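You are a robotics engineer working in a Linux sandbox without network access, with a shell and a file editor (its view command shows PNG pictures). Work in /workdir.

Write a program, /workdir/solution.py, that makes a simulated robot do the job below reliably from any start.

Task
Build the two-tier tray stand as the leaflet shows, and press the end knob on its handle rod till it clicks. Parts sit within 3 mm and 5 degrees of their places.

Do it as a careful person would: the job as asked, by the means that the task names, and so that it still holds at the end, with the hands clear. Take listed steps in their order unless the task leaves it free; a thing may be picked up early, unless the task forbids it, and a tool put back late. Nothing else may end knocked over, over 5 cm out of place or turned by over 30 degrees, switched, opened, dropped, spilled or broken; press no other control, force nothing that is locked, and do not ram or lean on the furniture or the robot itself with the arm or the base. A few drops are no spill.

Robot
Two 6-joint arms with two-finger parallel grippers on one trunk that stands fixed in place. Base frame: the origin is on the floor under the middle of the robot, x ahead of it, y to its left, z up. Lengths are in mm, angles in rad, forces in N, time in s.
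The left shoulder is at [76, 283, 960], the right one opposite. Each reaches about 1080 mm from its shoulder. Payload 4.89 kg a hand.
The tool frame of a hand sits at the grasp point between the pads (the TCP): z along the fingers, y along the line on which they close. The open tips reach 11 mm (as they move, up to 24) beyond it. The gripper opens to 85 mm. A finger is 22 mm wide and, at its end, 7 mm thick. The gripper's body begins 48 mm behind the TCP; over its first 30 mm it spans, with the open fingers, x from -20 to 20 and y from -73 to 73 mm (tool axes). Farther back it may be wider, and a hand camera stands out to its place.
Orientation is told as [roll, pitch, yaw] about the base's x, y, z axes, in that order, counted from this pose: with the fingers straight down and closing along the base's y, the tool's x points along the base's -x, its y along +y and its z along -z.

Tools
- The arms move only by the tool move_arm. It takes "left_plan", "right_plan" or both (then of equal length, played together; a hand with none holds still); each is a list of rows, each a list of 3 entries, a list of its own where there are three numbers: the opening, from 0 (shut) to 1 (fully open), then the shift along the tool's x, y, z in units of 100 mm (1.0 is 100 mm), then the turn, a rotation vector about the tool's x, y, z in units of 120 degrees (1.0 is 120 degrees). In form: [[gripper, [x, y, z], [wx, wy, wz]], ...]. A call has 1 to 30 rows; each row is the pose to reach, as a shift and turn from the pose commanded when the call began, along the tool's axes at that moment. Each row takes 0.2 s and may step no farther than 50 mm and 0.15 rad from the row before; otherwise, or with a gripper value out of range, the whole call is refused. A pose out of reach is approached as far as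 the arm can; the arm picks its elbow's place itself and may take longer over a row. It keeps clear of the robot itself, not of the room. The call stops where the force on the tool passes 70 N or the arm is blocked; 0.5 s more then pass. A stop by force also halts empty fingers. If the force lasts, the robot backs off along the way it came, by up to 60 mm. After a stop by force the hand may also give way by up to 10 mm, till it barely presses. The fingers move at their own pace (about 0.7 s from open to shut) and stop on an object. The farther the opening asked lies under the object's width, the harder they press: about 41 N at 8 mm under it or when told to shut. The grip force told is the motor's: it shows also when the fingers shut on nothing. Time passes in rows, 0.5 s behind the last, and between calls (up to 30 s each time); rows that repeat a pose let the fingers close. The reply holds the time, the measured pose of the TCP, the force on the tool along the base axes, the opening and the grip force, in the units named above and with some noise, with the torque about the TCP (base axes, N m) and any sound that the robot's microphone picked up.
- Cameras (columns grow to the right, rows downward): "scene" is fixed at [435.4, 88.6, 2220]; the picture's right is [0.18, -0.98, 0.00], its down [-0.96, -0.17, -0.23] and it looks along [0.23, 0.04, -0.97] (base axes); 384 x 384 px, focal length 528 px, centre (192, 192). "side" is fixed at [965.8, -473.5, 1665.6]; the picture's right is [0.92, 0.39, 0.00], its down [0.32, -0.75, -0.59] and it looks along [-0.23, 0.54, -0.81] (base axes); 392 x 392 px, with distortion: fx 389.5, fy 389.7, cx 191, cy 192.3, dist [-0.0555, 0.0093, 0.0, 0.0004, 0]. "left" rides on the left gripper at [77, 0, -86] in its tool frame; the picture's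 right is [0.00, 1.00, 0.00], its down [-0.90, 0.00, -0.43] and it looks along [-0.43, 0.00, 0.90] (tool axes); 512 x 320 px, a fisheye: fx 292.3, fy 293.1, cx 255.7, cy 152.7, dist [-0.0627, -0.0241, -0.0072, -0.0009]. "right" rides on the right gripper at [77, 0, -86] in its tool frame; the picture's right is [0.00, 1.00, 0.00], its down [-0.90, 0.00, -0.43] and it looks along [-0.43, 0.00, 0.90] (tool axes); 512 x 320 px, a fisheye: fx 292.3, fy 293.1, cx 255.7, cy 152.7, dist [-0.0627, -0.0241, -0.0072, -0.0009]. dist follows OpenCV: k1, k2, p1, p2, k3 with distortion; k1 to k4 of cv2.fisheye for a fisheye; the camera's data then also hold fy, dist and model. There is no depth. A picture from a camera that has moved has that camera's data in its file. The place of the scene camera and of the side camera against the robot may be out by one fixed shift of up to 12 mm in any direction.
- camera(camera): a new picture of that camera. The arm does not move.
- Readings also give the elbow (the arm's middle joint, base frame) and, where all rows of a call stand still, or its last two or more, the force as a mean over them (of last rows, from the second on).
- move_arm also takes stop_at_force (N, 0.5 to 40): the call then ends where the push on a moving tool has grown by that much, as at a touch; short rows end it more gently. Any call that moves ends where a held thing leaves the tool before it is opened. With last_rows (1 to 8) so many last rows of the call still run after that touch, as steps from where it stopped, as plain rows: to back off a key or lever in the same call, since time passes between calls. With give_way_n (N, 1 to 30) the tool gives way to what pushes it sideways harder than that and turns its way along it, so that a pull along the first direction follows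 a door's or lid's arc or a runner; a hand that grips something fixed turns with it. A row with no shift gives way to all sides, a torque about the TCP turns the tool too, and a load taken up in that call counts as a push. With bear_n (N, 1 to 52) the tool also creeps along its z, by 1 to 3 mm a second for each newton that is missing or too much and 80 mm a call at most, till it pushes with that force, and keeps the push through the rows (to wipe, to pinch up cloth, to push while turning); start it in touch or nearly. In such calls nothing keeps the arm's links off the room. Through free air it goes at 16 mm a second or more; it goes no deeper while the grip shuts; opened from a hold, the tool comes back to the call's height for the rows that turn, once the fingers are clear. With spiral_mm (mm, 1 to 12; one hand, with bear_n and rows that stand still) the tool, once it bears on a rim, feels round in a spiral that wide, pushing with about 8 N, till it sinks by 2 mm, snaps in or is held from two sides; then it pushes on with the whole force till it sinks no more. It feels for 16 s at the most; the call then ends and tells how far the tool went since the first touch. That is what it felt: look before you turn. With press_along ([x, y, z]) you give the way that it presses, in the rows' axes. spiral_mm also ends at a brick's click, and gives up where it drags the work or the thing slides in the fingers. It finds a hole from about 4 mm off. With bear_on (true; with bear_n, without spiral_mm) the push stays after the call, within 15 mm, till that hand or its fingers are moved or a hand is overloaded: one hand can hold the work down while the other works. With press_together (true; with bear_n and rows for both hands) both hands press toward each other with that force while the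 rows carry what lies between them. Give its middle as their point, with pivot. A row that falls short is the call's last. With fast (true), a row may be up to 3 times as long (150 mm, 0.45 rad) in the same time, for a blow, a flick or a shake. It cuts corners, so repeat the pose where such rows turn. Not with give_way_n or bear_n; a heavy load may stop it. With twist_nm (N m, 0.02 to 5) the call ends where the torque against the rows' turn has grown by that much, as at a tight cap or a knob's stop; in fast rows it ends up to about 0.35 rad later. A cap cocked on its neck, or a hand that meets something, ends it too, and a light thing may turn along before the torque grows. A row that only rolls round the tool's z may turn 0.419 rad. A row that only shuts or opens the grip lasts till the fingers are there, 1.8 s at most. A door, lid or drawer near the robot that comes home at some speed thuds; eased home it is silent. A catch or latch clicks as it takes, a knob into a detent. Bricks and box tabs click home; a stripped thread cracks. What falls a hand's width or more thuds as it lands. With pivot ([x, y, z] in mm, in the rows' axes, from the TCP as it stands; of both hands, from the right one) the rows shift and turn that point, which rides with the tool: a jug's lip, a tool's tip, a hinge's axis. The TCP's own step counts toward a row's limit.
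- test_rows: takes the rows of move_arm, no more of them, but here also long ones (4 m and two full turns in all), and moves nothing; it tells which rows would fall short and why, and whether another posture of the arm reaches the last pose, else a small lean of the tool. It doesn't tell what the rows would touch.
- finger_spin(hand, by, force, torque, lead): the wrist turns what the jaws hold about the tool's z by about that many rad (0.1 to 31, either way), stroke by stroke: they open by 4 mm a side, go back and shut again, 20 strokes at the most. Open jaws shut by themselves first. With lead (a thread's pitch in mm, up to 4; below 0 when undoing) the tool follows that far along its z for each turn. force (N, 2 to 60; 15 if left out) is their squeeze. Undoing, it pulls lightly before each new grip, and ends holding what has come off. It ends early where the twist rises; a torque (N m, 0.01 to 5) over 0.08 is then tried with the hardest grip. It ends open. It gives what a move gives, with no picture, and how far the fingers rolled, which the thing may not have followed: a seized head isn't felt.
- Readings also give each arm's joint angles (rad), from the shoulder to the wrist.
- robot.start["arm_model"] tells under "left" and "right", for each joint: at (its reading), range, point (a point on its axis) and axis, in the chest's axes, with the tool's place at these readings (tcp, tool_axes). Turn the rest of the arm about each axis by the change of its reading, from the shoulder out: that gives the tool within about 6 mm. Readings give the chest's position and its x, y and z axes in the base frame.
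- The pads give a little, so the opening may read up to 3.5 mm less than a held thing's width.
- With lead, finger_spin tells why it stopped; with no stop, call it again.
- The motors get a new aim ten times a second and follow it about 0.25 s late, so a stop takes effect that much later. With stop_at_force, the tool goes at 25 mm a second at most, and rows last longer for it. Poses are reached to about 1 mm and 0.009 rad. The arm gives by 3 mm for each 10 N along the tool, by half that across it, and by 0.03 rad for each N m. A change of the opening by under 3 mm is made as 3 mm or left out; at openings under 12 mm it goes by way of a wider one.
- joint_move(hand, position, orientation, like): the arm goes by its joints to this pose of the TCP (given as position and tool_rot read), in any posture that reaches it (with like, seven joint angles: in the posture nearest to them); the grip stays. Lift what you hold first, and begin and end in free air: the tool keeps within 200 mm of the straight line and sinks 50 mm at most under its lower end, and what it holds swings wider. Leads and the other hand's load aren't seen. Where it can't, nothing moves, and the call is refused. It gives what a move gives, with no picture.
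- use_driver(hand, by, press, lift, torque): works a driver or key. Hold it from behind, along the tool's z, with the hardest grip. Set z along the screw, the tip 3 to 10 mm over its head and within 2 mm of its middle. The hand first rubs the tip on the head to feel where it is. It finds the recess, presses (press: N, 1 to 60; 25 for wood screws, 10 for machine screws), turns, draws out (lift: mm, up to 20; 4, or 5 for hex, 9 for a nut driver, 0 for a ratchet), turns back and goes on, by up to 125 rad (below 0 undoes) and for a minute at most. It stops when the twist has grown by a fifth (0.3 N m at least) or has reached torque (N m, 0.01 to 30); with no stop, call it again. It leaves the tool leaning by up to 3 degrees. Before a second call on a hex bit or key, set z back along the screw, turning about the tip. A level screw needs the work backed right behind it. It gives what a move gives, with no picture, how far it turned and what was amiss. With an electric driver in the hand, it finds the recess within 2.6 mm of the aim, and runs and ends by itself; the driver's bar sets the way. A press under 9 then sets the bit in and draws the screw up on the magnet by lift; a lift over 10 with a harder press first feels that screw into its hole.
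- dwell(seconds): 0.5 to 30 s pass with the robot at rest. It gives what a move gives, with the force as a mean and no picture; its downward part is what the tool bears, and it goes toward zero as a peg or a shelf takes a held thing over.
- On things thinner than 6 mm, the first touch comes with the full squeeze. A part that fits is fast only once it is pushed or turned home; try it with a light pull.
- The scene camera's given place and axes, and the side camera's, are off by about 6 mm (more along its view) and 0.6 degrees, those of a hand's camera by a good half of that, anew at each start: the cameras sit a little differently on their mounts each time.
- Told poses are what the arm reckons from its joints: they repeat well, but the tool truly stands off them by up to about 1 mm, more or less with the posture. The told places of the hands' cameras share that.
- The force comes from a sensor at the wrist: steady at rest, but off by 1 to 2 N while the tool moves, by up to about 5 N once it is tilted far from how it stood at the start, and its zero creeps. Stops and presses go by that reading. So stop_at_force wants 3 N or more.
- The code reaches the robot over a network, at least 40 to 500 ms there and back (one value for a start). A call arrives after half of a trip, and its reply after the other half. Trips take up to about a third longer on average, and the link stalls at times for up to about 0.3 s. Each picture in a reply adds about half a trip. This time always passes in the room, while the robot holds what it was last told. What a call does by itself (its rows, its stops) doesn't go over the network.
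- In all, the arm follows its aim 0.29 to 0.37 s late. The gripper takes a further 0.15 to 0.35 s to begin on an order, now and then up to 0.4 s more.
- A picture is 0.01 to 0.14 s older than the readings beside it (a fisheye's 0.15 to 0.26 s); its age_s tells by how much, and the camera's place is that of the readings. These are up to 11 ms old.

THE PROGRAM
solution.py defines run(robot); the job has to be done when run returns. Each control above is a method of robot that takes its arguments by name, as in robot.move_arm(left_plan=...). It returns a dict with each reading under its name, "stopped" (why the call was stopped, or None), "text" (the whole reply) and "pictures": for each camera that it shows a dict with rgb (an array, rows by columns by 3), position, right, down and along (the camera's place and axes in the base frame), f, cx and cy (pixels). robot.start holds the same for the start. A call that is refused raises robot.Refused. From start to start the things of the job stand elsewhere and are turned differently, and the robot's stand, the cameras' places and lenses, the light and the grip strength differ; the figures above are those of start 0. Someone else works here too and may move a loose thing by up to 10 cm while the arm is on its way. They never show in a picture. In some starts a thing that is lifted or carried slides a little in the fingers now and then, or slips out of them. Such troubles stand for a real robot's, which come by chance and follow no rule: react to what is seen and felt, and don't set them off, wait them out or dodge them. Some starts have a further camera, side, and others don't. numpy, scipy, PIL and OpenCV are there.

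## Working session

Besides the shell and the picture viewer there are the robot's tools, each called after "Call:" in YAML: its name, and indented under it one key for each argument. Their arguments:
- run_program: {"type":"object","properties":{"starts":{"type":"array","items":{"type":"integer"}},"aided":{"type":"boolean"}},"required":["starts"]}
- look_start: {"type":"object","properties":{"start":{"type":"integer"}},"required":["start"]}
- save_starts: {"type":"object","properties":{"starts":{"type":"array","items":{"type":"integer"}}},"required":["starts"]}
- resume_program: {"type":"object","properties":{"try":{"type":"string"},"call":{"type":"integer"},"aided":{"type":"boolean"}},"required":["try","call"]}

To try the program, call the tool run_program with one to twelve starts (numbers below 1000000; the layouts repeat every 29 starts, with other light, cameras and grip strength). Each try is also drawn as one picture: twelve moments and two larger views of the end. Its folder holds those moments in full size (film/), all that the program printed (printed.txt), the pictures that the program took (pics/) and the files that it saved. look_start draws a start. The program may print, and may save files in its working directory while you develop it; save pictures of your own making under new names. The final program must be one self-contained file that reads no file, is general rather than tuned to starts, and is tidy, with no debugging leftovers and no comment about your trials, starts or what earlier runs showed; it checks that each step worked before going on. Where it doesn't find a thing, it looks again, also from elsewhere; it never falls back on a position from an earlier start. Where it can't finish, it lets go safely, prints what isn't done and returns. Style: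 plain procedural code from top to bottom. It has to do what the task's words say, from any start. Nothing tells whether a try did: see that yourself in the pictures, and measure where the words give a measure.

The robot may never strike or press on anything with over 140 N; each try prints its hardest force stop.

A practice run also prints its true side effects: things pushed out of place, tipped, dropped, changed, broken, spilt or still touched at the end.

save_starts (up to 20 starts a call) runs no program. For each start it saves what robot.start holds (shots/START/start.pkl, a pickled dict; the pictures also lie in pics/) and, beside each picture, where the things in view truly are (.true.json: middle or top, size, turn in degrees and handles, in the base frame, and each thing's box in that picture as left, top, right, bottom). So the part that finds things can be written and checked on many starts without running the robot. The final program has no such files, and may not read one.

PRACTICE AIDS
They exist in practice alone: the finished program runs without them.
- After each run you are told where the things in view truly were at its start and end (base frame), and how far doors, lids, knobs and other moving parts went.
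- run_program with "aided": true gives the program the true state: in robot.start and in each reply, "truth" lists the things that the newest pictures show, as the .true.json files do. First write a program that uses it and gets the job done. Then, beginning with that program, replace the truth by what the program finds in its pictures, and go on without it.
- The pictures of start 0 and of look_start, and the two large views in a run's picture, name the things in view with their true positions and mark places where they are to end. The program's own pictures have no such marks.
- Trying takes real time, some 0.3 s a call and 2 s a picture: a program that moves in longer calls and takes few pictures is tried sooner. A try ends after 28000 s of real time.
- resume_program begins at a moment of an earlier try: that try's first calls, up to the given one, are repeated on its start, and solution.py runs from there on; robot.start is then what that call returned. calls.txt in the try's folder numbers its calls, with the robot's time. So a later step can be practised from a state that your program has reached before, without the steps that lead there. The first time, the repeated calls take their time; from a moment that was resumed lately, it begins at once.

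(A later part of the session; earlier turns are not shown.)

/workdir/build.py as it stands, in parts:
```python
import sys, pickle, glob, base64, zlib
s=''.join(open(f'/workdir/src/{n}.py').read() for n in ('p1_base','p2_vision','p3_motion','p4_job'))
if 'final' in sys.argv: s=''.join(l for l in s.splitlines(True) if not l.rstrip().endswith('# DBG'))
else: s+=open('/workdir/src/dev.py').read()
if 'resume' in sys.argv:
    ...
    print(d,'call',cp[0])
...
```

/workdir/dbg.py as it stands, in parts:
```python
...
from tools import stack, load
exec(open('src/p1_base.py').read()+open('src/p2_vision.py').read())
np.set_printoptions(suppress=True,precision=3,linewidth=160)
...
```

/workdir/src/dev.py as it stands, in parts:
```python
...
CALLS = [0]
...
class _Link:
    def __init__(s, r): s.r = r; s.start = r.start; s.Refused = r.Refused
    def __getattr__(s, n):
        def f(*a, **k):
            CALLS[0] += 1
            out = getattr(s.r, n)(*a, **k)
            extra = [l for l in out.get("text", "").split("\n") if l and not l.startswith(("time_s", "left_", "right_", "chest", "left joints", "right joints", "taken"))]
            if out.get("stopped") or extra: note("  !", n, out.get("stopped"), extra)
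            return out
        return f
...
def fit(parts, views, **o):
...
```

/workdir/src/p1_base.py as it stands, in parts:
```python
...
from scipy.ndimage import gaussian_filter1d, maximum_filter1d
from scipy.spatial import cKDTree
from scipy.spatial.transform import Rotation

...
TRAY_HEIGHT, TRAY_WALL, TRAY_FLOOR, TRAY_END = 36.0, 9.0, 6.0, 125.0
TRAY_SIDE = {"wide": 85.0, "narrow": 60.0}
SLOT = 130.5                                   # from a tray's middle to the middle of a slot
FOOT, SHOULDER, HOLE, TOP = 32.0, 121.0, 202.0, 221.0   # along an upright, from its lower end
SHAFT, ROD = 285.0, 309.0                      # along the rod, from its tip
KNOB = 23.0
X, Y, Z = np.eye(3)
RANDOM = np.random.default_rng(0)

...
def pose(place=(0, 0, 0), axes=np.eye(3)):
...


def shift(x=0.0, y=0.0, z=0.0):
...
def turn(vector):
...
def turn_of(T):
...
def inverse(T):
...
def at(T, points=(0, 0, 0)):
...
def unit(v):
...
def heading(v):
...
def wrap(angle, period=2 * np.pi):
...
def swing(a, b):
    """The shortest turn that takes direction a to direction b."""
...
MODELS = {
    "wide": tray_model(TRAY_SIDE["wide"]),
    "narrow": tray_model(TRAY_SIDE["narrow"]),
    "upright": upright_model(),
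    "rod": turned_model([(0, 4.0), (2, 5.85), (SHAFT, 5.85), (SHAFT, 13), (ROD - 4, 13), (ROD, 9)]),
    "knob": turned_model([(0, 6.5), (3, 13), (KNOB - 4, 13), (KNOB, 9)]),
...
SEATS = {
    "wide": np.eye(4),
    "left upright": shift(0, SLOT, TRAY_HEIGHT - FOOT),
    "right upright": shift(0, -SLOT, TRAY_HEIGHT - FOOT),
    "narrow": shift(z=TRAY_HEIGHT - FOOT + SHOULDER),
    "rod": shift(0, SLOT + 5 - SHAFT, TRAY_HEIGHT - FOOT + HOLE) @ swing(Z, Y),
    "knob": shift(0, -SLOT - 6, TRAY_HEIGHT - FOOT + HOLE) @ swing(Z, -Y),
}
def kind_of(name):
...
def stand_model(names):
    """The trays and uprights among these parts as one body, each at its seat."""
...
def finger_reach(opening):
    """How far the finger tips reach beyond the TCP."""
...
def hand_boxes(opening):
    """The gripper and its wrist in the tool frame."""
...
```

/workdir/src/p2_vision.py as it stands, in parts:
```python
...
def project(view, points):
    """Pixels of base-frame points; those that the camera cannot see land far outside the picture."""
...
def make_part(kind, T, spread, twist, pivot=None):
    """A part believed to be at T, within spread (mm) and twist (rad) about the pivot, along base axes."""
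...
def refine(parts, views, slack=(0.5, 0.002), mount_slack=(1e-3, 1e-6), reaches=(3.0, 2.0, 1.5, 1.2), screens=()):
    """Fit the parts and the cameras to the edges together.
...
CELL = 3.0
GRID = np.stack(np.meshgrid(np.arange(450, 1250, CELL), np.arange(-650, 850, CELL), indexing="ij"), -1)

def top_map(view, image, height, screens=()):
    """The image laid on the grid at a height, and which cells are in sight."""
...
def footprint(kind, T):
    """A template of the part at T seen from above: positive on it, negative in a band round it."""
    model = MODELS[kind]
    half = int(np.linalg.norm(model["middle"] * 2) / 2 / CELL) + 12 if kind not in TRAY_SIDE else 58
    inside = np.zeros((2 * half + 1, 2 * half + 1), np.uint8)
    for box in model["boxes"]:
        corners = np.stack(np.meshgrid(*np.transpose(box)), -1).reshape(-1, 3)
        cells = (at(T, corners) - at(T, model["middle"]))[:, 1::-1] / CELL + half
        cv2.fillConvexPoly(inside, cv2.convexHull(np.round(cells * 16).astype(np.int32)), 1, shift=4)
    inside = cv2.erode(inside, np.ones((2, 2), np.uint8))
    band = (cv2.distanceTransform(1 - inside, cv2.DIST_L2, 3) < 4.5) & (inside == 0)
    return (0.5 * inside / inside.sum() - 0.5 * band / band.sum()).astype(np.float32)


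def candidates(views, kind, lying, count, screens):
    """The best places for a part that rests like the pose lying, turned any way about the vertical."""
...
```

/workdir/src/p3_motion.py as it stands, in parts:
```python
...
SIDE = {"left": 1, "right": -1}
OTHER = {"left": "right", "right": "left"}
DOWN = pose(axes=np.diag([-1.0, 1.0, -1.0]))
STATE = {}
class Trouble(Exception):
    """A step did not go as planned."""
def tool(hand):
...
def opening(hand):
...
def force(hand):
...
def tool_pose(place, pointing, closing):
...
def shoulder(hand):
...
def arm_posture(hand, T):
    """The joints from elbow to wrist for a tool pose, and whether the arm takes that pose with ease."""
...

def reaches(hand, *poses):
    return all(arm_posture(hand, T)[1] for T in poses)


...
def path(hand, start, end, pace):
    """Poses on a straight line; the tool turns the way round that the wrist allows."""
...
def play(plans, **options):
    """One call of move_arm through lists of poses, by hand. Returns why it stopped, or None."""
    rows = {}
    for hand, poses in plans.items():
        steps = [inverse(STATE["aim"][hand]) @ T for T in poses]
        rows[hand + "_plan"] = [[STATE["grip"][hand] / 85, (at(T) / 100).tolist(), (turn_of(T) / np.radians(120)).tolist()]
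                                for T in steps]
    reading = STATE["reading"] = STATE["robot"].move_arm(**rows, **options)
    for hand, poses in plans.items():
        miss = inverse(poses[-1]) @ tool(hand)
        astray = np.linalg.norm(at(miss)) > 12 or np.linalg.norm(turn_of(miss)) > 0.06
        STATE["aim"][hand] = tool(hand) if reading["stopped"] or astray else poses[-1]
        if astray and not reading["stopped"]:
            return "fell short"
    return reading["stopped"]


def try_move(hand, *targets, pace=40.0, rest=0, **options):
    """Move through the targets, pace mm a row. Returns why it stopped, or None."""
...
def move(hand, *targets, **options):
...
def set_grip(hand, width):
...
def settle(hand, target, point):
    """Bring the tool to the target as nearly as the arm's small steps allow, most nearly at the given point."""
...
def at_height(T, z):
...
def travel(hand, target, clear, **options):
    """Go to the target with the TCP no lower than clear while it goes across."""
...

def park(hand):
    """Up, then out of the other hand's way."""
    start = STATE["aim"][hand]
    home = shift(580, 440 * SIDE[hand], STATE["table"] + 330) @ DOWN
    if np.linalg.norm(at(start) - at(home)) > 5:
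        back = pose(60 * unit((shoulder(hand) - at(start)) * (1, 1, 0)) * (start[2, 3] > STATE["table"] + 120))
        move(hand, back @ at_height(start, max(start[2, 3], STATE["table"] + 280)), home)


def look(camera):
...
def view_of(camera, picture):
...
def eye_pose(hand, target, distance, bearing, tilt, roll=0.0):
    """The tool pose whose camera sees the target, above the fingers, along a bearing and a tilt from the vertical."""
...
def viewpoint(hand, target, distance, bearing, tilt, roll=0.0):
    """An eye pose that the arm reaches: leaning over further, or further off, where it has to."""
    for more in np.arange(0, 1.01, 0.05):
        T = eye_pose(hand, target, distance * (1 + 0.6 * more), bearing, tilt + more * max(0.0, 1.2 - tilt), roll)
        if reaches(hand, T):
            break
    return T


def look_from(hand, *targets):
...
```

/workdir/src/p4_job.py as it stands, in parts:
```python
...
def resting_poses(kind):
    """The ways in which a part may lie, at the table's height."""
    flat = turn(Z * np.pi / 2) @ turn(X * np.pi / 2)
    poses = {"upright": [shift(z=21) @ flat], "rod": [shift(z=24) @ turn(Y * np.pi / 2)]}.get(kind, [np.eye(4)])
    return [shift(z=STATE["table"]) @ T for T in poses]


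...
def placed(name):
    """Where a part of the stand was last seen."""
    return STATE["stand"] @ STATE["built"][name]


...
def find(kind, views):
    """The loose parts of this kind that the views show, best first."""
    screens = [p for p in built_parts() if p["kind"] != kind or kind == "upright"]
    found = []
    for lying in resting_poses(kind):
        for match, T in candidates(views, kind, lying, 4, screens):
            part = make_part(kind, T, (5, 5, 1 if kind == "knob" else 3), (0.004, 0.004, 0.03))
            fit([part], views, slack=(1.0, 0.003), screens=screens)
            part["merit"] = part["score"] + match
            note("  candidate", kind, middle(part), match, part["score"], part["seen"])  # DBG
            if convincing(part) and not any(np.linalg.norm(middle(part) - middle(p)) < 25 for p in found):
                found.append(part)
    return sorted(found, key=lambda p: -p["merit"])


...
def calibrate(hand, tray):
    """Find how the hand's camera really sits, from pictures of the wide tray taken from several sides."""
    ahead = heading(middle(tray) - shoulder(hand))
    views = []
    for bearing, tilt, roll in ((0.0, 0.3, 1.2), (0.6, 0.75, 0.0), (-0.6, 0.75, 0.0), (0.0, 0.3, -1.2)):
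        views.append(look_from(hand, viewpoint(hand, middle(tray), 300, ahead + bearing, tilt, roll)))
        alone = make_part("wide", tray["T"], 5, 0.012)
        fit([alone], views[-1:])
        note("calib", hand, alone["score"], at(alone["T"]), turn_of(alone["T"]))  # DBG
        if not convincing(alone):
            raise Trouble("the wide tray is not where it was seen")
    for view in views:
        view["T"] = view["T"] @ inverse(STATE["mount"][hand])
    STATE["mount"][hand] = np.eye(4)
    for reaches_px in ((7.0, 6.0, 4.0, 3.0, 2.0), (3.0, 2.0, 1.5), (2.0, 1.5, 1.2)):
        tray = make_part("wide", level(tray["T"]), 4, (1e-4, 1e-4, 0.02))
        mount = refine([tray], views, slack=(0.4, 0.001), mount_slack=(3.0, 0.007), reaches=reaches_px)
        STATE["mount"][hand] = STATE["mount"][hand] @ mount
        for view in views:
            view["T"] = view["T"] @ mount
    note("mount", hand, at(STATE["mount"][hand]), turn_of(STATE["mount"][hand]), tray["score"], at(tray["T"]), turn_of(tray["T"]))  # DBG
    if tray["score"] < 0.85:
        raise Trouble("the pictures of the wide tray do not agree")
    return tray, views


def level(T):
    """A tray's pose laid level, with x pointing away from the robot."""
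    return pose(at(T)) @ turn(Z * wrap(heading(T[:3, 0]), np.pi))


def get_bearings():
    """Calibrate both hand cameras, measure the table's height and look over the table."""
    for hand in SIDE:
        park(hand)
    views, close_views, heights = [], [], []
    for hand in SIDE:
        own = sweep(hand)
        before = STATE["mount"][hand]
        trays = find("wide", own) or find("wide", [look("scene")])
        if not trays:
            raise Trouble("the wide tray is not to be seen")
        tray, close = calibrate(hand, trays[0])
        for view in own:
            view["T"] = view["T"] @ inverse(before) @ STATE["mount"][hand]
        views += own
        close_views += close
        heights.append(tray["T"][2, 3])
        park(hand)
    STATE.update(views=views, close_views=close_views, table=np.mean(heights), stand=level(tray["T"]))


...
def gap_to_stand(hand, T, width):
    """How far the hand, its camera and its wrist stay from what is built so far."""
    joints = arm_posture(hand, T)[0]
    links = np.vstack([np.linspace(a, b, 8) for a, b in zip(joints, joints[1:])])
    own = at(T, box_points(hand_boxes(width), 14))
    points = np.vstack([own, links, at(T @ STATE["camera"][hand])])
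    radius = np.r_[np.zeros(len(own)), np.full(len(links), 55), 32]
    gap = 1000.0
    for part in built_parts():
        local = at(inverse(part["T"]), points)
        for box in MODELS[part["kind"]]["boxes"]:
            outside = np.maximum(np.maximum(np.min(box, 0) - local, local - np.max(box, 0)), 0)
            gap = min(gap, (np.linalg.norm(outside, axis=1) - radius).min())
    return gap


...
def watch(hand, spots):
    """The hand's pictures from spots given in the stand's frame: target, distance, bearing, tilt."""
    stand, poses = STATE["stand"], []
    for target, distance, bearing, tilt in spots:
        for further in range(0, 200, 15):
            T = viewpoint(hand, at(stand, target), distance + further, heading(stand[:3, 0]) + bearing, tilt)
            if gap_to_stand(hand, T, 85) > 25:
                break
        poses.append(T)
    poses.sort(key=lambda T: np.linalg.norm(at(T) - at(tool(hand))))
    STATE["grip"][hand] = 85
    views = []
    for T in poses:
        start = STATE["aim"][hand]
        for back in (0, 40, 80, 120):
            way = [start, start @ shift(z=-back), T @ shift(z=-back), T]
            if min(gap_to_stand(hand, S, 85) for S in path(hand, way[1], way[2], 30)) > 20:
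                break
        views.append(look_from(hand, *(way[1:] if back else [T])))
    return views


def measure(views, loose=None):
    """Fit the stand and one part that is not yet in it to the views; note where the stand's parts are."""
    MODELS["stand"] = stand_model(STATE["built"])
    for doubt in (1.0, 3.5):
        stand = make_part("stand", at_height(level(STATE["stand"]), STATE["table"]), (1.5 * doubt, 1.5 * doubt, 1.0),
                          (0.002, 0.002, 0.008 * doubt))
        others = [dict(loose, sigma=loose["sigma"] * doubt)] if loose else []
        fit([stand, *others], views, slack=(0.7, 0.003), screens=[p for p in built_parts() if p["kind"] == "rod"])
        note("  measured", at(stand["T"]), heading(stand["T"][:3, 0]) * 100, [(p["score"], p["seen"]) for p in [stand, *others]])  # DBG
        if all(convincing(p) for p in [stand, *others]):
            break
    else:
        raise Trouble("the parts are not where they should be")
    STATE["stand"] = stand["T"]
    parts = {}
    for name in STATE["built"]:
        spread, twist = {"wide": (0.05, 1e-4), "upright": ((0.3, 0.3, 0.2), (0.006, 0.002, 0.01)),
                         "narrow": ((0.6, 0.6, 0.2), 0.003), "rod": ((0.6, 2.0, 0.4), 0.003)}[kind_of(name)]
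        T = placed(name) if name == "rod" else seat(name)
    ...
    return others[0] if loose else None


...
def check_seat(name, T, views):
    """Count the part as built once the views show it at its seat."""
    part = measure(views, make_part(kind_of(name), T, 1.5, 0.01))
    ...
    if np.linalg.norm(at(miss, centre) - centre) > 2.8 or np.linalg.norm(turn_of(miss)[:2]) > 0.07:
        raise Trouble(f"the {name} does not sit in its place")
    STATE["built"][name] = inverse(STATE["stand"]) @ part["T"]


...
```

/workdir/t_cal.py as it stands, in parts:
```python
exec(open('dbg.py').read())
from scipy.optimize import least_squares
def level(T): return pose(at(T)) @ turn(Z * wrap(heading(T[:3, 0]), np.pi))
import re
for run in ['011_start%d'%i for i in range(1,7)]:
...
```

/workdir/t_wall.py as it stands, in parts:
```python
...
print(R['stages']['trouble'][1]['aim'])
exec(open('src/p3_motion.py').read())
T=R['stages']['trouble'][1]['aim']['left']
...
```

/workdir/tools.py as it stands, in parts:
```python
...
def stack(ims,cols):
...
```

```bash
cd /workdir && cp -r src src_011 && python3 - <<'E'
import re
p='src/p1_base.py'; s=open(p).read()
s=s.replace("from scipy.spatial import cKDTree\n","from scipy.optimize import least_squares\nfrom scipy.spatial import cKDTree\n")
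s=s.replace('shift(0, -SLOT - 6, TRAY_HEIGHT','shift(0, -SLOT - 8, TRAY_HEIGHT')
s=s.replace('''KNOB = 23.0
''','''KNOB = 23.0
WALL_GAP = 50.0                                # from the table's left edge to the wall
''')
s+='''

def box_points(boxes, step=np.inf):
    """Points all through the boxes, about a step apart; their corners alone without a step."""
    return np.vstack([np.stack(np.meshgrid(*[np.linspace(a, b, 2 + int(abs(b - a) / step)) for a, b in zip(*box)]), -1).reshape(-1, 3)
                      for box in boxes])


HAND_CORNERS = box_points(hand_boxes(85))
'''
open(p,'w').write(s)

p='src/p2_vision.py'; s=open(p).read()
s=s.replace('''        corners = np.stack(np.meshgrid(*np.transpose(box)), -1).reshape(-1, 3)
        cells = (at(T, corners) - at(T, model["middle"]))''','''        cells = (at(T, box_points([box])) - at(T, model["middle"]))''')
s=s.replace("np.arange(-650, 850, CELL)","np.arange(-700, 900, CELL)")
open(p,'w').write(s)

p='src/p3_motion.py'; s=open(p).read()
s=s.replace('''def reaches(hand, *poses):
    return all(arm_posture(hand, T)[1] for T in poses)
''','''def gap_to_wall(hand, T):
    joints = np.array(arm_posture(hand, T)[0])
    return STATE["wall"] - max(joints[:, 1].max() + 45, at(T, HAND_CORNERS)[:, 1].max(), at(T @ STATE["camera"][hand])[1] + 35)


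def reaches(hand, *poses):
    """Whether the arm takes all these tool poses with ease, clear of the table and the wall."""
    for T in poses:
        joints, easy = arm_posture(hand, T)
        if not easy or min(joint[2] for joint in joints) < STATE["table"] + 95 or gap_to_wall(hand, T) < 15:
            return False
    return True
''')
s=s.replace('''    for hand, poses in plans.items():
        miss = inverse(poses[-1]) @ tool(hand)
''','''    for hand in list(STATE["held"]):
        if opening(hand) < 3:
            del STATE["held"][hand]
            STATE["aim"].update({mover: tool(mover) for mover in plans})
            raise Trouble(f"the part slipped out of the {hand} hand")
    for hand, poses in plans.items():
        miss = inverse(poses[-1]) @ tool(hand)
''')
s=s.replace('''        T = eye_pose(hand, target, distance * (1 + 0.6 * more), bearing, tilt + more * max(0.0, 1.2 - tilt), roll)
''','''        T = eye_pose(hand, target, distance * (1 + 0.6 * more), bearing, tilt + more * max(0.0, 1.2 - tilt), roll)
        T = shift(y=1.4 * min(0, gap_to_wall(hand, T) - 25)) @ T
''')
open(p,'w').write(s)
E
grep -B3 -A12 "left the tool" runs/011_start2/log.txt | cut -c1-260 | head -40; grep -A3 "left the tool" runs/009*/log.txt | cut -c1-300 | head
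```

```text
48/f24   in hand right upright change [-0.18, -0.74, 1.55] [0.0194, 0.0001, 0.008] 0.84 131.52
51/f24 handover 10.10 [3.3, -1.2, -1.9] [-2.4, 0.4, -2.1]
55/f24 === stage insert left upright t 121.50
56/f24   ! move_arm stopped in row 16 (left hand): the held thing left the tool; the commanded pose is now the measured one (stopped in row 16 (left hand): the held thing left the tool; the commanded pose is now the measured one)
56/f24 TROUBLE left upright the left hand stopped on its way: stopped in row 16 (left hand): the held thing left the tool; the commanded pose is now the measured one
56/f24 === stage trouble t 125.50
65/f24 === stage fetch left upright t 144.30
79/f25   candidate upright [804.16, -326.19, 762.16] 0.76 0.75 553.64
79/f26   candidate upright [881.41, 253.17, 748.51] 0.67 0.80 594.12
79/f27   candidate upright [736.23, -319.4, 762.67] 0.55 0.46 549.58
79/f28   candidate upright [812.95, 250.22, 748.97] 0.46 0.41 749.08
79/f28   grasp right 0.00 ([763.86, -322.26, 776.27] [-0.0, 0.0, -1.0] [-1.0, 0.1, 0.0])
81/f29   again upright [803.77, -325.78, 763.13] 0.87 238.67
83/f30   again upright [804.32, -326.02, 762.72] 0.88 180.84
83/f31   again upright [804.11, -325.91, 762.86] 0.89 419.47
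87/f31 gripped upright 46.00 [-0.6, -0.1, 3.5] [0.49, 1.2, -1.13]
91/f32   in hand right upright change [-1.2, 0.95, 0.64] [-0.0038, 0.0094, -0.0061] 0.75 108.96
147/f6   ! move_arm stopped in row 9 (left hand): the held thing left the tool; the commanded pose is now the measured one (heard: thud stopped in row 9 (left hand): the held thing left the tool; the commanded pose is now the measured one)
147/f6 TROUBLE narrow the left hand stopped on its way: stopped in row 9 (left hand): the held thing left the tool; the commanded pose is now the measured one
147/f6 === stage trouble t 250.50
155/f6 === stage fetch narrow t 260.80
169/f7   candidate narrow [817.35, 472.69, 758.8] 0.66 0.89 1049.45
```

```bash
cd /workdir && python3 - <<'E'
p='src/p3_motion.py'; s=open(p).read()
s=s.replace('''        if opening(hand) < 3:
            del STATE["held"][hand]
''','''        if opening(hand) < 3 or (hand in plans and "left the tool" in (reading["stopped"] or "")):
            del STATE["held"][hand]
''')
open(p,'w').write(s)
E
rm src/p4_job.py
cat > src/p4_world.py <<'E'


# ---------------------------------------------------------------- where things are

def middle(part):
    return at(part["T"], MODELS[part["kind"]]["middle"])


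def level(T):
    """A tray's pose laid level, with x pointing away from the robot."""
    return pose(at(T)) @ turn(Z * wrap(heading(T[:3, 0]), np.pi))


def seat(name):
    return STATE["stand"] @ SEATS[name]


def placed(name):
    """Where a part of the stand was last seen."""
    return STATE["stand"] @ STATE["built"][name]


def built_parts():
    return [make_part(kind_of(name), placed(name), 1.0, 0.01) for name in STATE["built"]]


def convincing(part):
    seen, score = {"knob": (12, 0.56), "rod": (40, 0.66), "upright": (40, 0.62), "stand": (80, 0.55)}.get(part["kind"], (80, 0.66))
    return part["seen"] > seen and part["score"] > score


def resting_poses(kind):
    """The ways in which a part may lie, at the table's height."""
    flat = turn(Z * np.pi / 2) @ turn(X * np.pi / 2)
    poses = {"upright": [shift(z=21) @ flat], "rod": [shift(z=24) @ turn(Y * np.pi / 2)]}.get(kind, [np.eye(4)])
    return [shift(z=STATE["table"]) @ T for T in poses]


def find(kind, views):
    """The loose parts of this kind that the views show, best first."""
    screens = [p for p in built_parts() if p["kind"] != kind or kind == "upright"]
    found = []
    for lying in resting_poses(kind):
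        for match, T in candidates(views, kind, lying, 4, screens):
            part = make_part(kind, T, (5, 5, 1 if kind == "knob" else 3), (0.004, 0.004, 0.03))
            fit([part], views, slack=(1.0, 0.003), screens=screens)
            part["merit"] = part["score"] + match
            note("  candidate", kind, middle(part), match, part["score"], part["seen"])  # DBG
            if convincing(part) and not any(np.linalg.norm(middle(part) - middle(p)) < 25 for p in found):
                found.append(part)
    return sorted(found, key=lambda p: -p["merit"])


def find_wall(views):
    """The wall stands just beyond the table's left edge."""
    green = sum(top_map(view, view["table"], STATE["table"])[0] > 0.5 for view in views) > 0
    green = cv2.morphologyEx(green.astype(np.uint8), cv2.MORPH_OPEN, np.ones((7, 7), np.uint8))
    _, labels, sizes, _ = cv2.connectedComponentsWithStats(green)
    table = labels == 1 + sizes[1:, cv2.CC_STAT_AREA].argmax()
    return np.percentile([GRID[0, row, 1].max() for row in table if row.any()], 60) + WALL_GAP


def look_down(hand, target, distance, bearing, tilt):
    """A picture of a place from high up."""
    T = viewpoint(hand, target, distance, bearing, tilt)
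    STATE["grip"][hand] = 85
    return look_from(hand, at_height(STATE["aim"][hand], max(STATE["aim"][hand][2, 3], T[2, 3] - 40)), T)


def sweep(hand):
    """Pictures of the hand's half of the table."""
    spots = ((720, 390, 0.1), (870, 270, 0.25), (720, 120, 0.1))
    return [look_down(hand, (x, 70 + y * SIDE[hand], STATE["table"]), 440, 0.0, tilt) for x, y, tilt in spots]


def survey():
    """Fresh pictures of the whole table, taken by the empty hands; these end parked."""
    views, hands = [], [hand for hand in SIDE if hand not in STATE["held"]]
    for hand in hands:
        park(hand)
    for hand in hands:
        views += sweep(hand)
        park(hand)
    STATE["views"], STATE["emptied"] = views, []


def calibrate(hand, tray):
    """Find how the hand's camera really sits, from pictures of the wide tray taken from several sides."""
    ahead = heading(middle(tray) - shoulder(hand))
    views, outlines = [], []
    corners = box_points(MODELS["wide"]["boxes"][1:3])
    for bearing, tilt, roll in ((0.0, 0.3, 1.2), (0.6, 0.75, 0.0), (-0.6, 0.75, 0.0), (0.0, 0.3, -1.2)):
        views.append(look_from(hand, viewpoint(hand, middle(tray), 300, ahead + bearing, tilt, roll)))
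        alone = make_part("wide", tray["T"], 6, 0.012)
        fit([alone], views[-1:])
        note("calib", hand, alone["score"], at(alone["T"]), turn_of(alone["T"]))  # DBG
        if not convincing(alone):
            raise Trouble("the wide tray is not where it was seen")
        outlines.append(project(views[-1], at(alone["T"], corners)))
    flat = pose(at(tray["T"])) @ turn(Z * heading(tray["T"][:3, 0]))

    def poses(s):
        return pose(s[:3]) @ turn(s[3:6] / 500), flat @ pose(s[6:9]) @ turn(Z * s[9] / 500)

    def misfit(s):
        mount, T = poses(s)
        pixels = [project(dict(view, T=view["T"] @ mount), at(T, corners)) for view in views]
        return np.r_[np.ravel(np.subtract(pixels, outlines)), s[:6] / 4]

    mount, T = poses(least_squares(misfit, np.zeros(10)).x)
    for reaches_px in ((3.0, 2.0, 1.5), (2.0, 1.5, 1.2)):
        tray = make_part("wide", level(T), 4, (1e-4, 1e-4, 0.02))
        mount = mount @ refine([tray], [dict(view, T=view["T"] @ mount) for view in views], slack=(0.4, 0.001),
                               mount_slack=(3.0, 0.007), reaches=reaches_px)
        T = tray["T"]
    note("mount", hand, at(mount), turn_of(mount), tray["score"], at(tray["T"]), turn_of(tray["T"]))  # DBG
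    if tray["score"] < 0.8:
        raise Trouble("the pictures of the wide tray do not agree")
    return tray, views, mount


def get_bearings():
    """Calibrate both hand cameras, measure the table and look over it."""
    views, heights = [], []
    for hand in SIDE:
        park(hand)
    for hand in SIDE:
        own = sweep(hand)
        trays = find("wide", own) or find("wide", [look("scene")])
        if not trays:
            raise Trouble("the wide tray is not to be seen")
        tray, close, mount = calibrate(hand, trays[0])
        STATE["mount"][hand] = STATE["mount"][hand] @ mount
        views.append([dict(view, T=view["T"] @ mount) for view in own + close])
        heights.append(tray["T"][2, 3])
        park(hand)
    STATE.update(views=views[0][:3] + views[1][:3], close_views=views[0][3:] + views[1][3:],
                 table=np.mean(heights), stand=level(tray["T"]))
    STATE["wall"] = find_wall(views[0][:3])
    note("wall", STATE["wall"])  # DBG


def cells_of(points):
    return np.clip(np.round((points[..., :2] - GRID[0, 0]) / CELL), 0, np.array(GRID.shape[:2]) - 1).astype(int)


def distance_map(parts):
    """For each grid cell, the distance to the nearest of these parts, seen from above."""
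    outside = np.ones(GRID.shape[:2], np.uint8)
    for part in parts:
        for box in MODELS[part["kind"]]["boxes"]:
            cv2.fillConvexPoly(outside, cv2.convexHull(cells_of(at(part["T"], box_points([box])))[:, ::-1].astype(np.int32)), 0)
    return cv2.distanceTransform(outside, cv2.DIST_L2, 3) * CELL


def room_map(views, own=()):
    """For each grid cell, the distance to the nearest thing on the table other than the parts own."""
    free, blocked = np.zeros((2,) + GRID.shape[:2], bool)
    for view in views:
        seen, known = top_map(view, view["table"], STATE["table"] + 1, own)
        free |= seen > 0.5
        blocked |= known
    beside = distance_map(own)
    free |= (beside < 9) | ((beside < 30) & ~blocked)
    free = cv2.morphologyEx(free.astype(np.uint8), cv2.MORPH_CLOSE, np.ones((3, 3), np.uint8))
    return cv2.distanceTransform(free, cv2.DIST_L2, 5) * CELL


def room_at(room, points):
    return room[tuple(np.moveaxis(cells_of(points), -1, 0))]


def gap_to_built(points, radius=0.0):
    """How far balls round the points stay from what is built so far."""
    gap = 1000.0
    for part in built_parts():
        local = at(inverse(part["T"]), points)
        for box in MODELS[part["kind"]]["boxes"]:
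            outside = np.maximum(np.maximum(np.min(box, 0) - local, local - np.max(box, 0)), 0)
            gap = min(gap, (np.linalg.norm(outside, axis=1) - radius).min())
    return gap


def gap_to_stand(hand, T, width):
    """How far the hand, its camera and its wrist stay from what is built so far."""
    joints = arm_posture(hand, T)[0]
    links = np.vstack([np.linspace(a, b, 8) for a, b in zip(joints, joints[1:])])
    own = at(T, box_points(hand_boxes(width), 14))
    return gap_to_built(np.vstack([own, links, at(T @ STATE["camera"][hand])]),
                        np.r_[np.zeros(len(own)), np.full(len(links), 55), 32])


def body(kind, T):
    return at(T, box_points(MODELS[kind]["boxes"], 9))


# ---------------------------------------------------------------- watching the stand

def watch(hand, spots):
    """The hand's pictures from spots given in the stand's frame: target, distance, bearing, tilt."""
    stand, poses = STATE["stand"], []
    for target, distance, bearing, tilt in spots:
        for further in range(0, 200, 15):
            T = viewpoint(hand, at(stand, target), distance + further, heading(stand[:3, 0]) + bearing, tilt)
            if gap_to_stand(hand, T, 85) > 25:
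                break
        poses.append(T)
    poses.sort(key=lambda T: np.linalg.norm(at(T) - at(tool(hand))))
    STATE["grip"][hand] = 85
    views = []
    for T in poses:
        start = STATE["aim"][hand]
        for back in (0, 40, 80, 120):
            way = [start, start @ shift(z=-back), T @ shift(z=-back), T]
            if min(gap_to_stand(hand, S, 85) for S in path(hand, way[1], way[2], 30)) > 20:
                break
        views.append(look_from(hand, *(way[1:] if back else [T])))
    return views


def measure(views, loose=None):
    """Fit the stand and one part that is not yet in it to the views; note where the stand's parts are."""
    MODELS["stand"] = stand_model(STATE["built"])
    for doubt in (1.0, 3.5):
        stand = make_part("stand", at_height(level(STATE["stand"]), STATE["table"]), (1.5 * doubt, 1.5 * doubt, 1.0),
                          (0.002, 0.002, 0.008 * doubt))
        others = [dict(loose, sigma=loose["sigma"] * doubt)] if loose else []
        fit([stand, *others], views, slack=(0.7, 0.003), screens=[p for p in built_parts() if p["kind"] == "rod"])
        note("  measured", at(stand["T"]), heading(stand["T"][:3, 0]) * 100, [(p["score"], p["seen"]) for p in [stand, *others]])  # DBG
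        if all(convincing(p) for p in [stand, *others]):
            break
    else:
        raise Trouble("the parts are not where they should be")
    STATE["stand"] = stand["T"]
    parts = {}
    for name in STATE["built"]:
        spread, twist = {"wide": (0.05, 1e-4), "upright": ((0.3, 0.3, 0.2), (0.006, 0.002, 0.01)),
                         "narrow": ((0.6, 0.6, 0.2), 0.003), "rod": ((0.6, 2.0, 0.4), 0.003)}[kind_of(name)]
        T = placed(name) if name == "rod" else seat(name)
        parts[name] = make_part(kind_of(name), T, spread, twist, None if name == "rod" else at(T))
    fit([*parts.values(), *others], views, slack=(0.7, 0.003), reaches=(2.0, 1.5, 1.2), search=False)
    STATE["built"] = {name: inverse(stand["T"]) @ part["T"] for name, part in parts.items()}
    note("    parts", {n: (p["score"], int(p["seen"]), at(inverse(seat(n)) @ p["T"], 200 * Z * (p["kind"] == "upright")) - 200 * Z * (p["kind"] == "upright")) for n, p in parts.items()})  # DBG
    return others[0] if loose else None


def check_seat(name, views):
    """Count the part as built once the views show it at its seat."""
    part = measure(views, make_part(kind_of(name), seat(name), 1.5, 0.01))
    centre = MODELS[part["kind"]]["middle"]
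    miss = inverse(seat(name)) @ part["T"]
    note("seated", name, at(miss, centre) - centre, turn_of(miss))  # DBG
    if np.linalg.norm(at(miss, centre) - centre) > 2.8 or np.linalg.norm(turn_of(miss)[:2]) > 0.07:
        raise Trouble(f"the {name} does not sit in its place")
    STATE["built"][name] = inverse(STATE["stand"]) @ part["T"]
E
cat > src/p5_handling.py <<'E'


# ---------------------------------------------------------------- picking up, carrying and putting down

def best_grasp(hand, grasps, width, room=None):
    """Out of (cost, tool pose) pairs, the cheapest that the arm reaches and that keeps clear of things."""
    best, least = None, 50.0
    for cost, T in sorted(grasps, key=lambda pair: pair[0]):
        if cost < least and reaches(hand, T, shift(z=100) @ T):
            gap = min(gap_to_stand(hand, shift(z=z) @ T, width) for z in (0, 50, 100, 170))
            if room is not None:
                points = at(T, box_points(hand_boxes(width), 8))
                gap = min(gap, 2 * room_at(room, points[points[:, 2] < STATE["table"] + 40]).min() + 4)
            cost += max(0, 30 - gap) / 10 + 100 * (gap < 5)
            if cost < least:
                best, least = T, cost
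    note("  grasp", hand, least, None if best is None else [at(best), best[:3, 2], best[:3, 0]])  # DBG
    if best is None:
        raise Trouble(f"the {hand} hand cannot get at the part")
    return best


def look_again(part, views):
    """The lying part as the views show it, or None where it is no longer there."""
    again = make_part(part["kind"], part["T"], (3, 3, 0.5 if part["kind"] == "knob" else 2), (0.006, 0.006, 0.02))
    fit([again], views, screens=built_parts())
    note("  again", part["kind"], middle(again), again["score"], again["seen"])  # DBG
    return again if convincing(again) else None


def grip(hand, part, choose, width, thickness):
    """Go to a lying part, keep it in sight on the way, and close the fingers on it."""
    for _ in range(4):
        grasp = choose(part)
        STATE["grip"][hand] = 70
        travel(hand, shift(z=110) @ grasp, STATE["table"] + (290 if len(STATE["built"]) > 1 else 150), rest=1)
        views = [look(hand)]
        seen = look_again(part, views)
        if seen:
            grasp = seen["T"] @ inverse(part["T"]) @ grasp if part["kind"] != "knob" else pose(middle(seen) - middle(part)) @ grasp
            part = seen
            STATE["grip"][hand] = width
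            views.append(look_from(hand, shift(z=45) @ grasp))
            seen = look_again(part, views[1:]) and look_again(part, views)
        if seen:
            grasp = seen["T"] @ inverse(part["T"]) @ grasp if part["kind"] != "knob" else pose(middle(seen) - middle(part)) @ grasp
            break
        note("MOVED?", part["kind"])  # DBG
        move(hand, shift(z=200) @ grasp)
        part = locate(part["kind"], hand, middle(part))
    else:
        raise Trouble(f"the {part['kind']} does not stay where it is seen")
    move(hand, shift(z=30) @ grasp, pace=15)
    if try_move(hand, grasp, pace=5, stop_at_force=8) and np.linalg.norm(at(tool(hand)) - at(grasp)) > 2.5:
        move(hand, shift(z=110) @ grasp)
        raise Trouble(f"the fingers met something on the way to the {part['kind']}")
    set_grip(hand, 0)
    note("gripped", part["kind"], opening(hand), force(hand), at(inverse(grasp) @ tool(hand)))  # DBG
    if not thickness - 4.5 < opening(hand) < thickness + 2:
        set_grip(hand, width)
        move(hand, shift(z=110) @ grasp)
        raise Trouble(f"the fingers did not get the {part['kind']}")
    STATE["held"][hand] = (part["kind"], inverse(tool(hand)) @ seen["T"])


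def locate(kind, hand, near=None):
    """A loose part of this kind: from the last look over the table, else from new ones."""
    if near is not None:
        found = find(kind, [look_down(hand, near, 400, heading(near - shoulder(hand)), 0.25)])
    else:
        found = find(kind, STATE["views"]) if STATE["views"] else []
        found = [p for p in found if all(np.linalg.norm(middle(p) - q) > 30 for q in STATE["emptied"])]
    if not found:
        survey()
        found = find(kind, STATE["views"])
    if not found:
        raise Trouble(f"no {kind} is to be seen")
    return found[0]


def held_part(hand, spread=2.0, twist=0.03):
    kind, in_hand = STATE["held"][hand]
    return make_part(kind, tool(hand) @ in_hand, spread, twist, at(tool(hand)))


def note_hold(hand, part):
    note("  in hand", hand, part["kind"], "change", at(inverse(tool(hand)) @ part["T"], part["pivot"]),  # DBG
         turn_of(inverse(tool(hand)) @ part["T"] @ inverse(STATE["held"][hand][1])), part["score"], part["seen"])  # DBG
    STATE["held"][hand] = (part["kind"], inverse(tool(hand)) @ part["T"])


def check_hold(hand, view):
    """See in a picture how the part lies in the fingers."""
    for spread, twist in ((1.5, 0.02), (5.0, 0.1)):
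        part = held_part(hand, spread, twist)
        fit([part], [view], screens=built_parts())
        if convincing(part):
            return note_hold(hand, part)
    note("  hold unclear", part["score"], part["seen"])  # DBG
    raise Trouble(f"the {part['kind']} is not in the {hand} hand as it should be")


def for_part(hand, T):
    """The tool pose that puts the held part at T."""
    return T @ inverse(STATE["held"][hand][1])


def spun(T, tool_in_part, pointing):
    """The pose T turned about its own z so that the tool that holds it points most nearly a given way."""
    local = at(inverse(pose(axes=T[:3, :3])), pointing)
    return T @ turn(Z * (heading(local) - heading(tool_in_part[:3, 2])))


def room_to_carry(hand, T):
    """How far the hand at T and its load stay from the stand and from what lies on the table."""
    kind, in_hand = STATE["held"][hand]
    load = body(kind, T @ in_hand)
    lowest = min(load[:, 2].min(), at(T, box_points(hand_boxes(opening(hand))))[:, 2].min())
    return min(gap_to_built(load), gap_to_stand(hand, T, opening(hand)), lowest - STATE["table"] - 30)


def carry(hand, target):
    """Take the held part to a pose by the lowest way that is clear: straight across, or round the stand's front."""
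    start, end = STATE["aim"][hand], for_part(hand, target)
    round_the_front = [shift(x=min(0, STATE["stand"][0, 3] - 170 - T[0, 3])) @ T for T in (start, end)]
    for z in start[2, 3] + np.arange(0, 330, 25):
        for via in ([], round_the_front):
            way = [at_height(T, z) for T in (start, *via, end)]
            poses = [S for a, b in zip(way, way[1:]) for S in path(hand, a, b, 30)]
            if all(room_to_carry(hand, S) > 15 and reaches(hand, S) for S in poses):
                if all(room_to_carry(hand, S) > 8 for S in path(hand, way[-1], end, 30)[:-1] if S[2, 3] > z):
                    note("  carry at", z, len(via))  # DBG
                    return move(hand, *way, end, pace=30, rest=1)
    raise Trouble(f"there is no clear way for the {hand} hand")


def let_go(hand, width, back):
    STATE["held"].pop(hand, None)
    set_grip(hand, width)
    clear = STATE["aim"][hand] @ shift(z=-back)
    if try_move(hand, clear, pace=15):
        move(hand, clear, pace=15)


def push(hand, way, distance, pace, limit):
    """Move straight on until the force grows by the limit. Returns how far the tool went."""
    start = at(tool(hand))
    stopped = try_move(hand, pose(distance * way) @ STATE["aim"][hand], pace=pace, stop_at_force=limit)
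    note("  push", hand, distance, "went", at(tool(hand)) - start, force(hand), stopped)  # DBG
    return (at(tool(hand)) - start) @ way


def withdraw(hand):
    """Draw the held part out of the stand the way that it goes in."""
    part = held_part(hand)
    way = part["T"][:3, 2]
    distance = next((d for d in range(0, 340, 10) if gap_to_built(body(part["kind"], pose(d * way) @ part["T"])) > 14), 0)
    if distance:
        push(hand, way, distance, 4, 15)


def measure_held(hand, spots):
    note_hold(hand, measure(watch(OTHER[hand], spots) + [look(hand)], held_part(hand, 1.5, 0.02)))


def line_up(hand, spots, goal):
    """Bring the part in the hand to goal(), judged by pictures of it and the stand together."""
    for _ in range(4):
        measure_held(hand, spots)
        now, target = held_part(hand)["T"], goal()
        note("  line up", at(target) - at(now), turn_of(target @ inverse(now)))  # DBG
        settle(hand, for_part(hand, target), at(target))
        note("  settled", at(target) - at(held_part(hand)["T"]), turn_of(target @ inverse(held_part(hand)["T"])))  # DBG
        if np.linalg.norm(at(target) - at(now)) < 3 and np.linalg.norm(turn_of(target @ inverse(now))) < 0.03:
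            return
    raise Trouble("the part does not line up")
E
cat > src/p6_steps.py <<'E'


# ---------------------------------------------------------------- step 1: the wide tray

ROD_TOOL = unit((0.56, 0, -0.83))              # the way the left tool points while it pushes the rod


def wall_grasps(tray):
    """Grasps from above on the middle of a long wall, the nearer to the robot the cheaper."""
    grasps = []
    for side in (-1, 1):
        for camera in (-1, 1):
            T = tray["T"] @ tool_pose((side * (TRAY_SIDE[tray["kind"]] - TRAY_WALL / 2), 0, TRAY_HEIGHT - 1), -Z, camera * X)
            grasps.append((at(T, (40, 0, 0))[0] / 100, T))
    return grasps


def choose_site(tray, room, outline):
    """A free place near the tray where it lies square to the robot and both hands can work, or None if it lies well."""
    sites = [shift(x, y, tray["T"][2, 3]) @ turn(Z * yaw) for x in range(790, 960, 10) for y in range(-30, 240, 10)
             for yaw in (-0.2, -0.1, 0.0, 0.1, 0.2)]
    rod_in_hand = tool_pose((0, SLOT + ROD + 24, HOLE), ROD_TOOL, np.cross(ROD_TOOL, Y))

    def cost(T):
        gap = room_at(room, at(T, outline)).min()
        return (((T[0, 3] - 840) / 50) ** 2 + ((T[1, 3] - 100) / 70) ** 2 + (heading(T[:3, 0]) / 0.1) ** 2
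                + (max(0, 30 - gap) / 12) ** 2 + 100 * (gap < 7) + 1000 * (gap_to_wall("left", T @ rod_in_hand) < 22))

    site = min(sites, key=cost)
    note("site", at(site), heading(site[:3, 0]), cost(site), "now", cost(tray["T"]))  # DBG
    return site if cost(site) < cost(tray["T"]) - 1.5 else None


def set_wide_tray(name):
    stage("bearings")  # DBG
    if STATE["stand"] is None:
        get_bearings()
    stage("wide")  # DBG
    tray = make_part("wide", STATE["stand"], 2, 0.01)
    room = room_map(STATE["views"] + STATE["close_views"], [tray])
    keep("room", room)  # DBG
    outline = box_points([((-85, -125, 0), (85, 125, 0)), ((-25, -143, 0), (25, 143, 0))], 10)
    site = choose_site(tray, room, outline)

    def ends_at(part, grasp):
        return site @ inverse(level(part["T"])) @ grasp

    def choose(part):
        return best_grasp("left", [(c, T) for c, T in wall_grasps(part) if reaches("left", ends_at(part, T))], 32)

    if site is not None:
        grip("left", tray, choose, 32, TRAY_WALL)
        start = STATE["aim"]["left"]
        end = ends_at(held_part("left"), tool("left"))
        end = at_height(tool_pose(at(end), -Z, end[:3, 1] * (1, 1, 0)), start[2, 3])
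        gap = min(room_at(room, at(T @ STATE["held"]["left"][1], outline)).min() for T in path("left", start, end, 10))
        lift = shift(z=3 if gap > 6 else 52)
        note("carry wide", gap)  # DBG
        move("left", lift @ start, lift @ end, shift(z=3) @ end, pace=15)
        push("left", -Z, 4, 1.5, 6)
        tray = held_part("left")
        let_go("left", 32, 110)
        tray = look_again(tray, [look_from("left", viewpoint("left", middle(tray), 300, 0.0, 0.4))])
        if not tray:
            raise Trouble("the wide tray is not where it was put")
    STATE["stand"] = level(tray["T"])
    STATE["built"][name] = SEATS[name]


# ---------------------------------------------------------------- step 2: the uprights

BY_FACES = tool_pose((-8, 0, 120), X - Z, Y)   # the left tool in the frame of the upright that it holds


def edge_grasps(upright):
    """Grasps from above across the upright's body."""
    down = Y * np.sign(-upright["T"][2, 1])
    place = 70 * Z + down * (4.5 - finger_reach(46))
    return [(0, upright["T"] @ tool_pose(place, down, np.cross(down, -Z)))]


def pick_upright():
    park("left")
    upright = locate("upright", "right")
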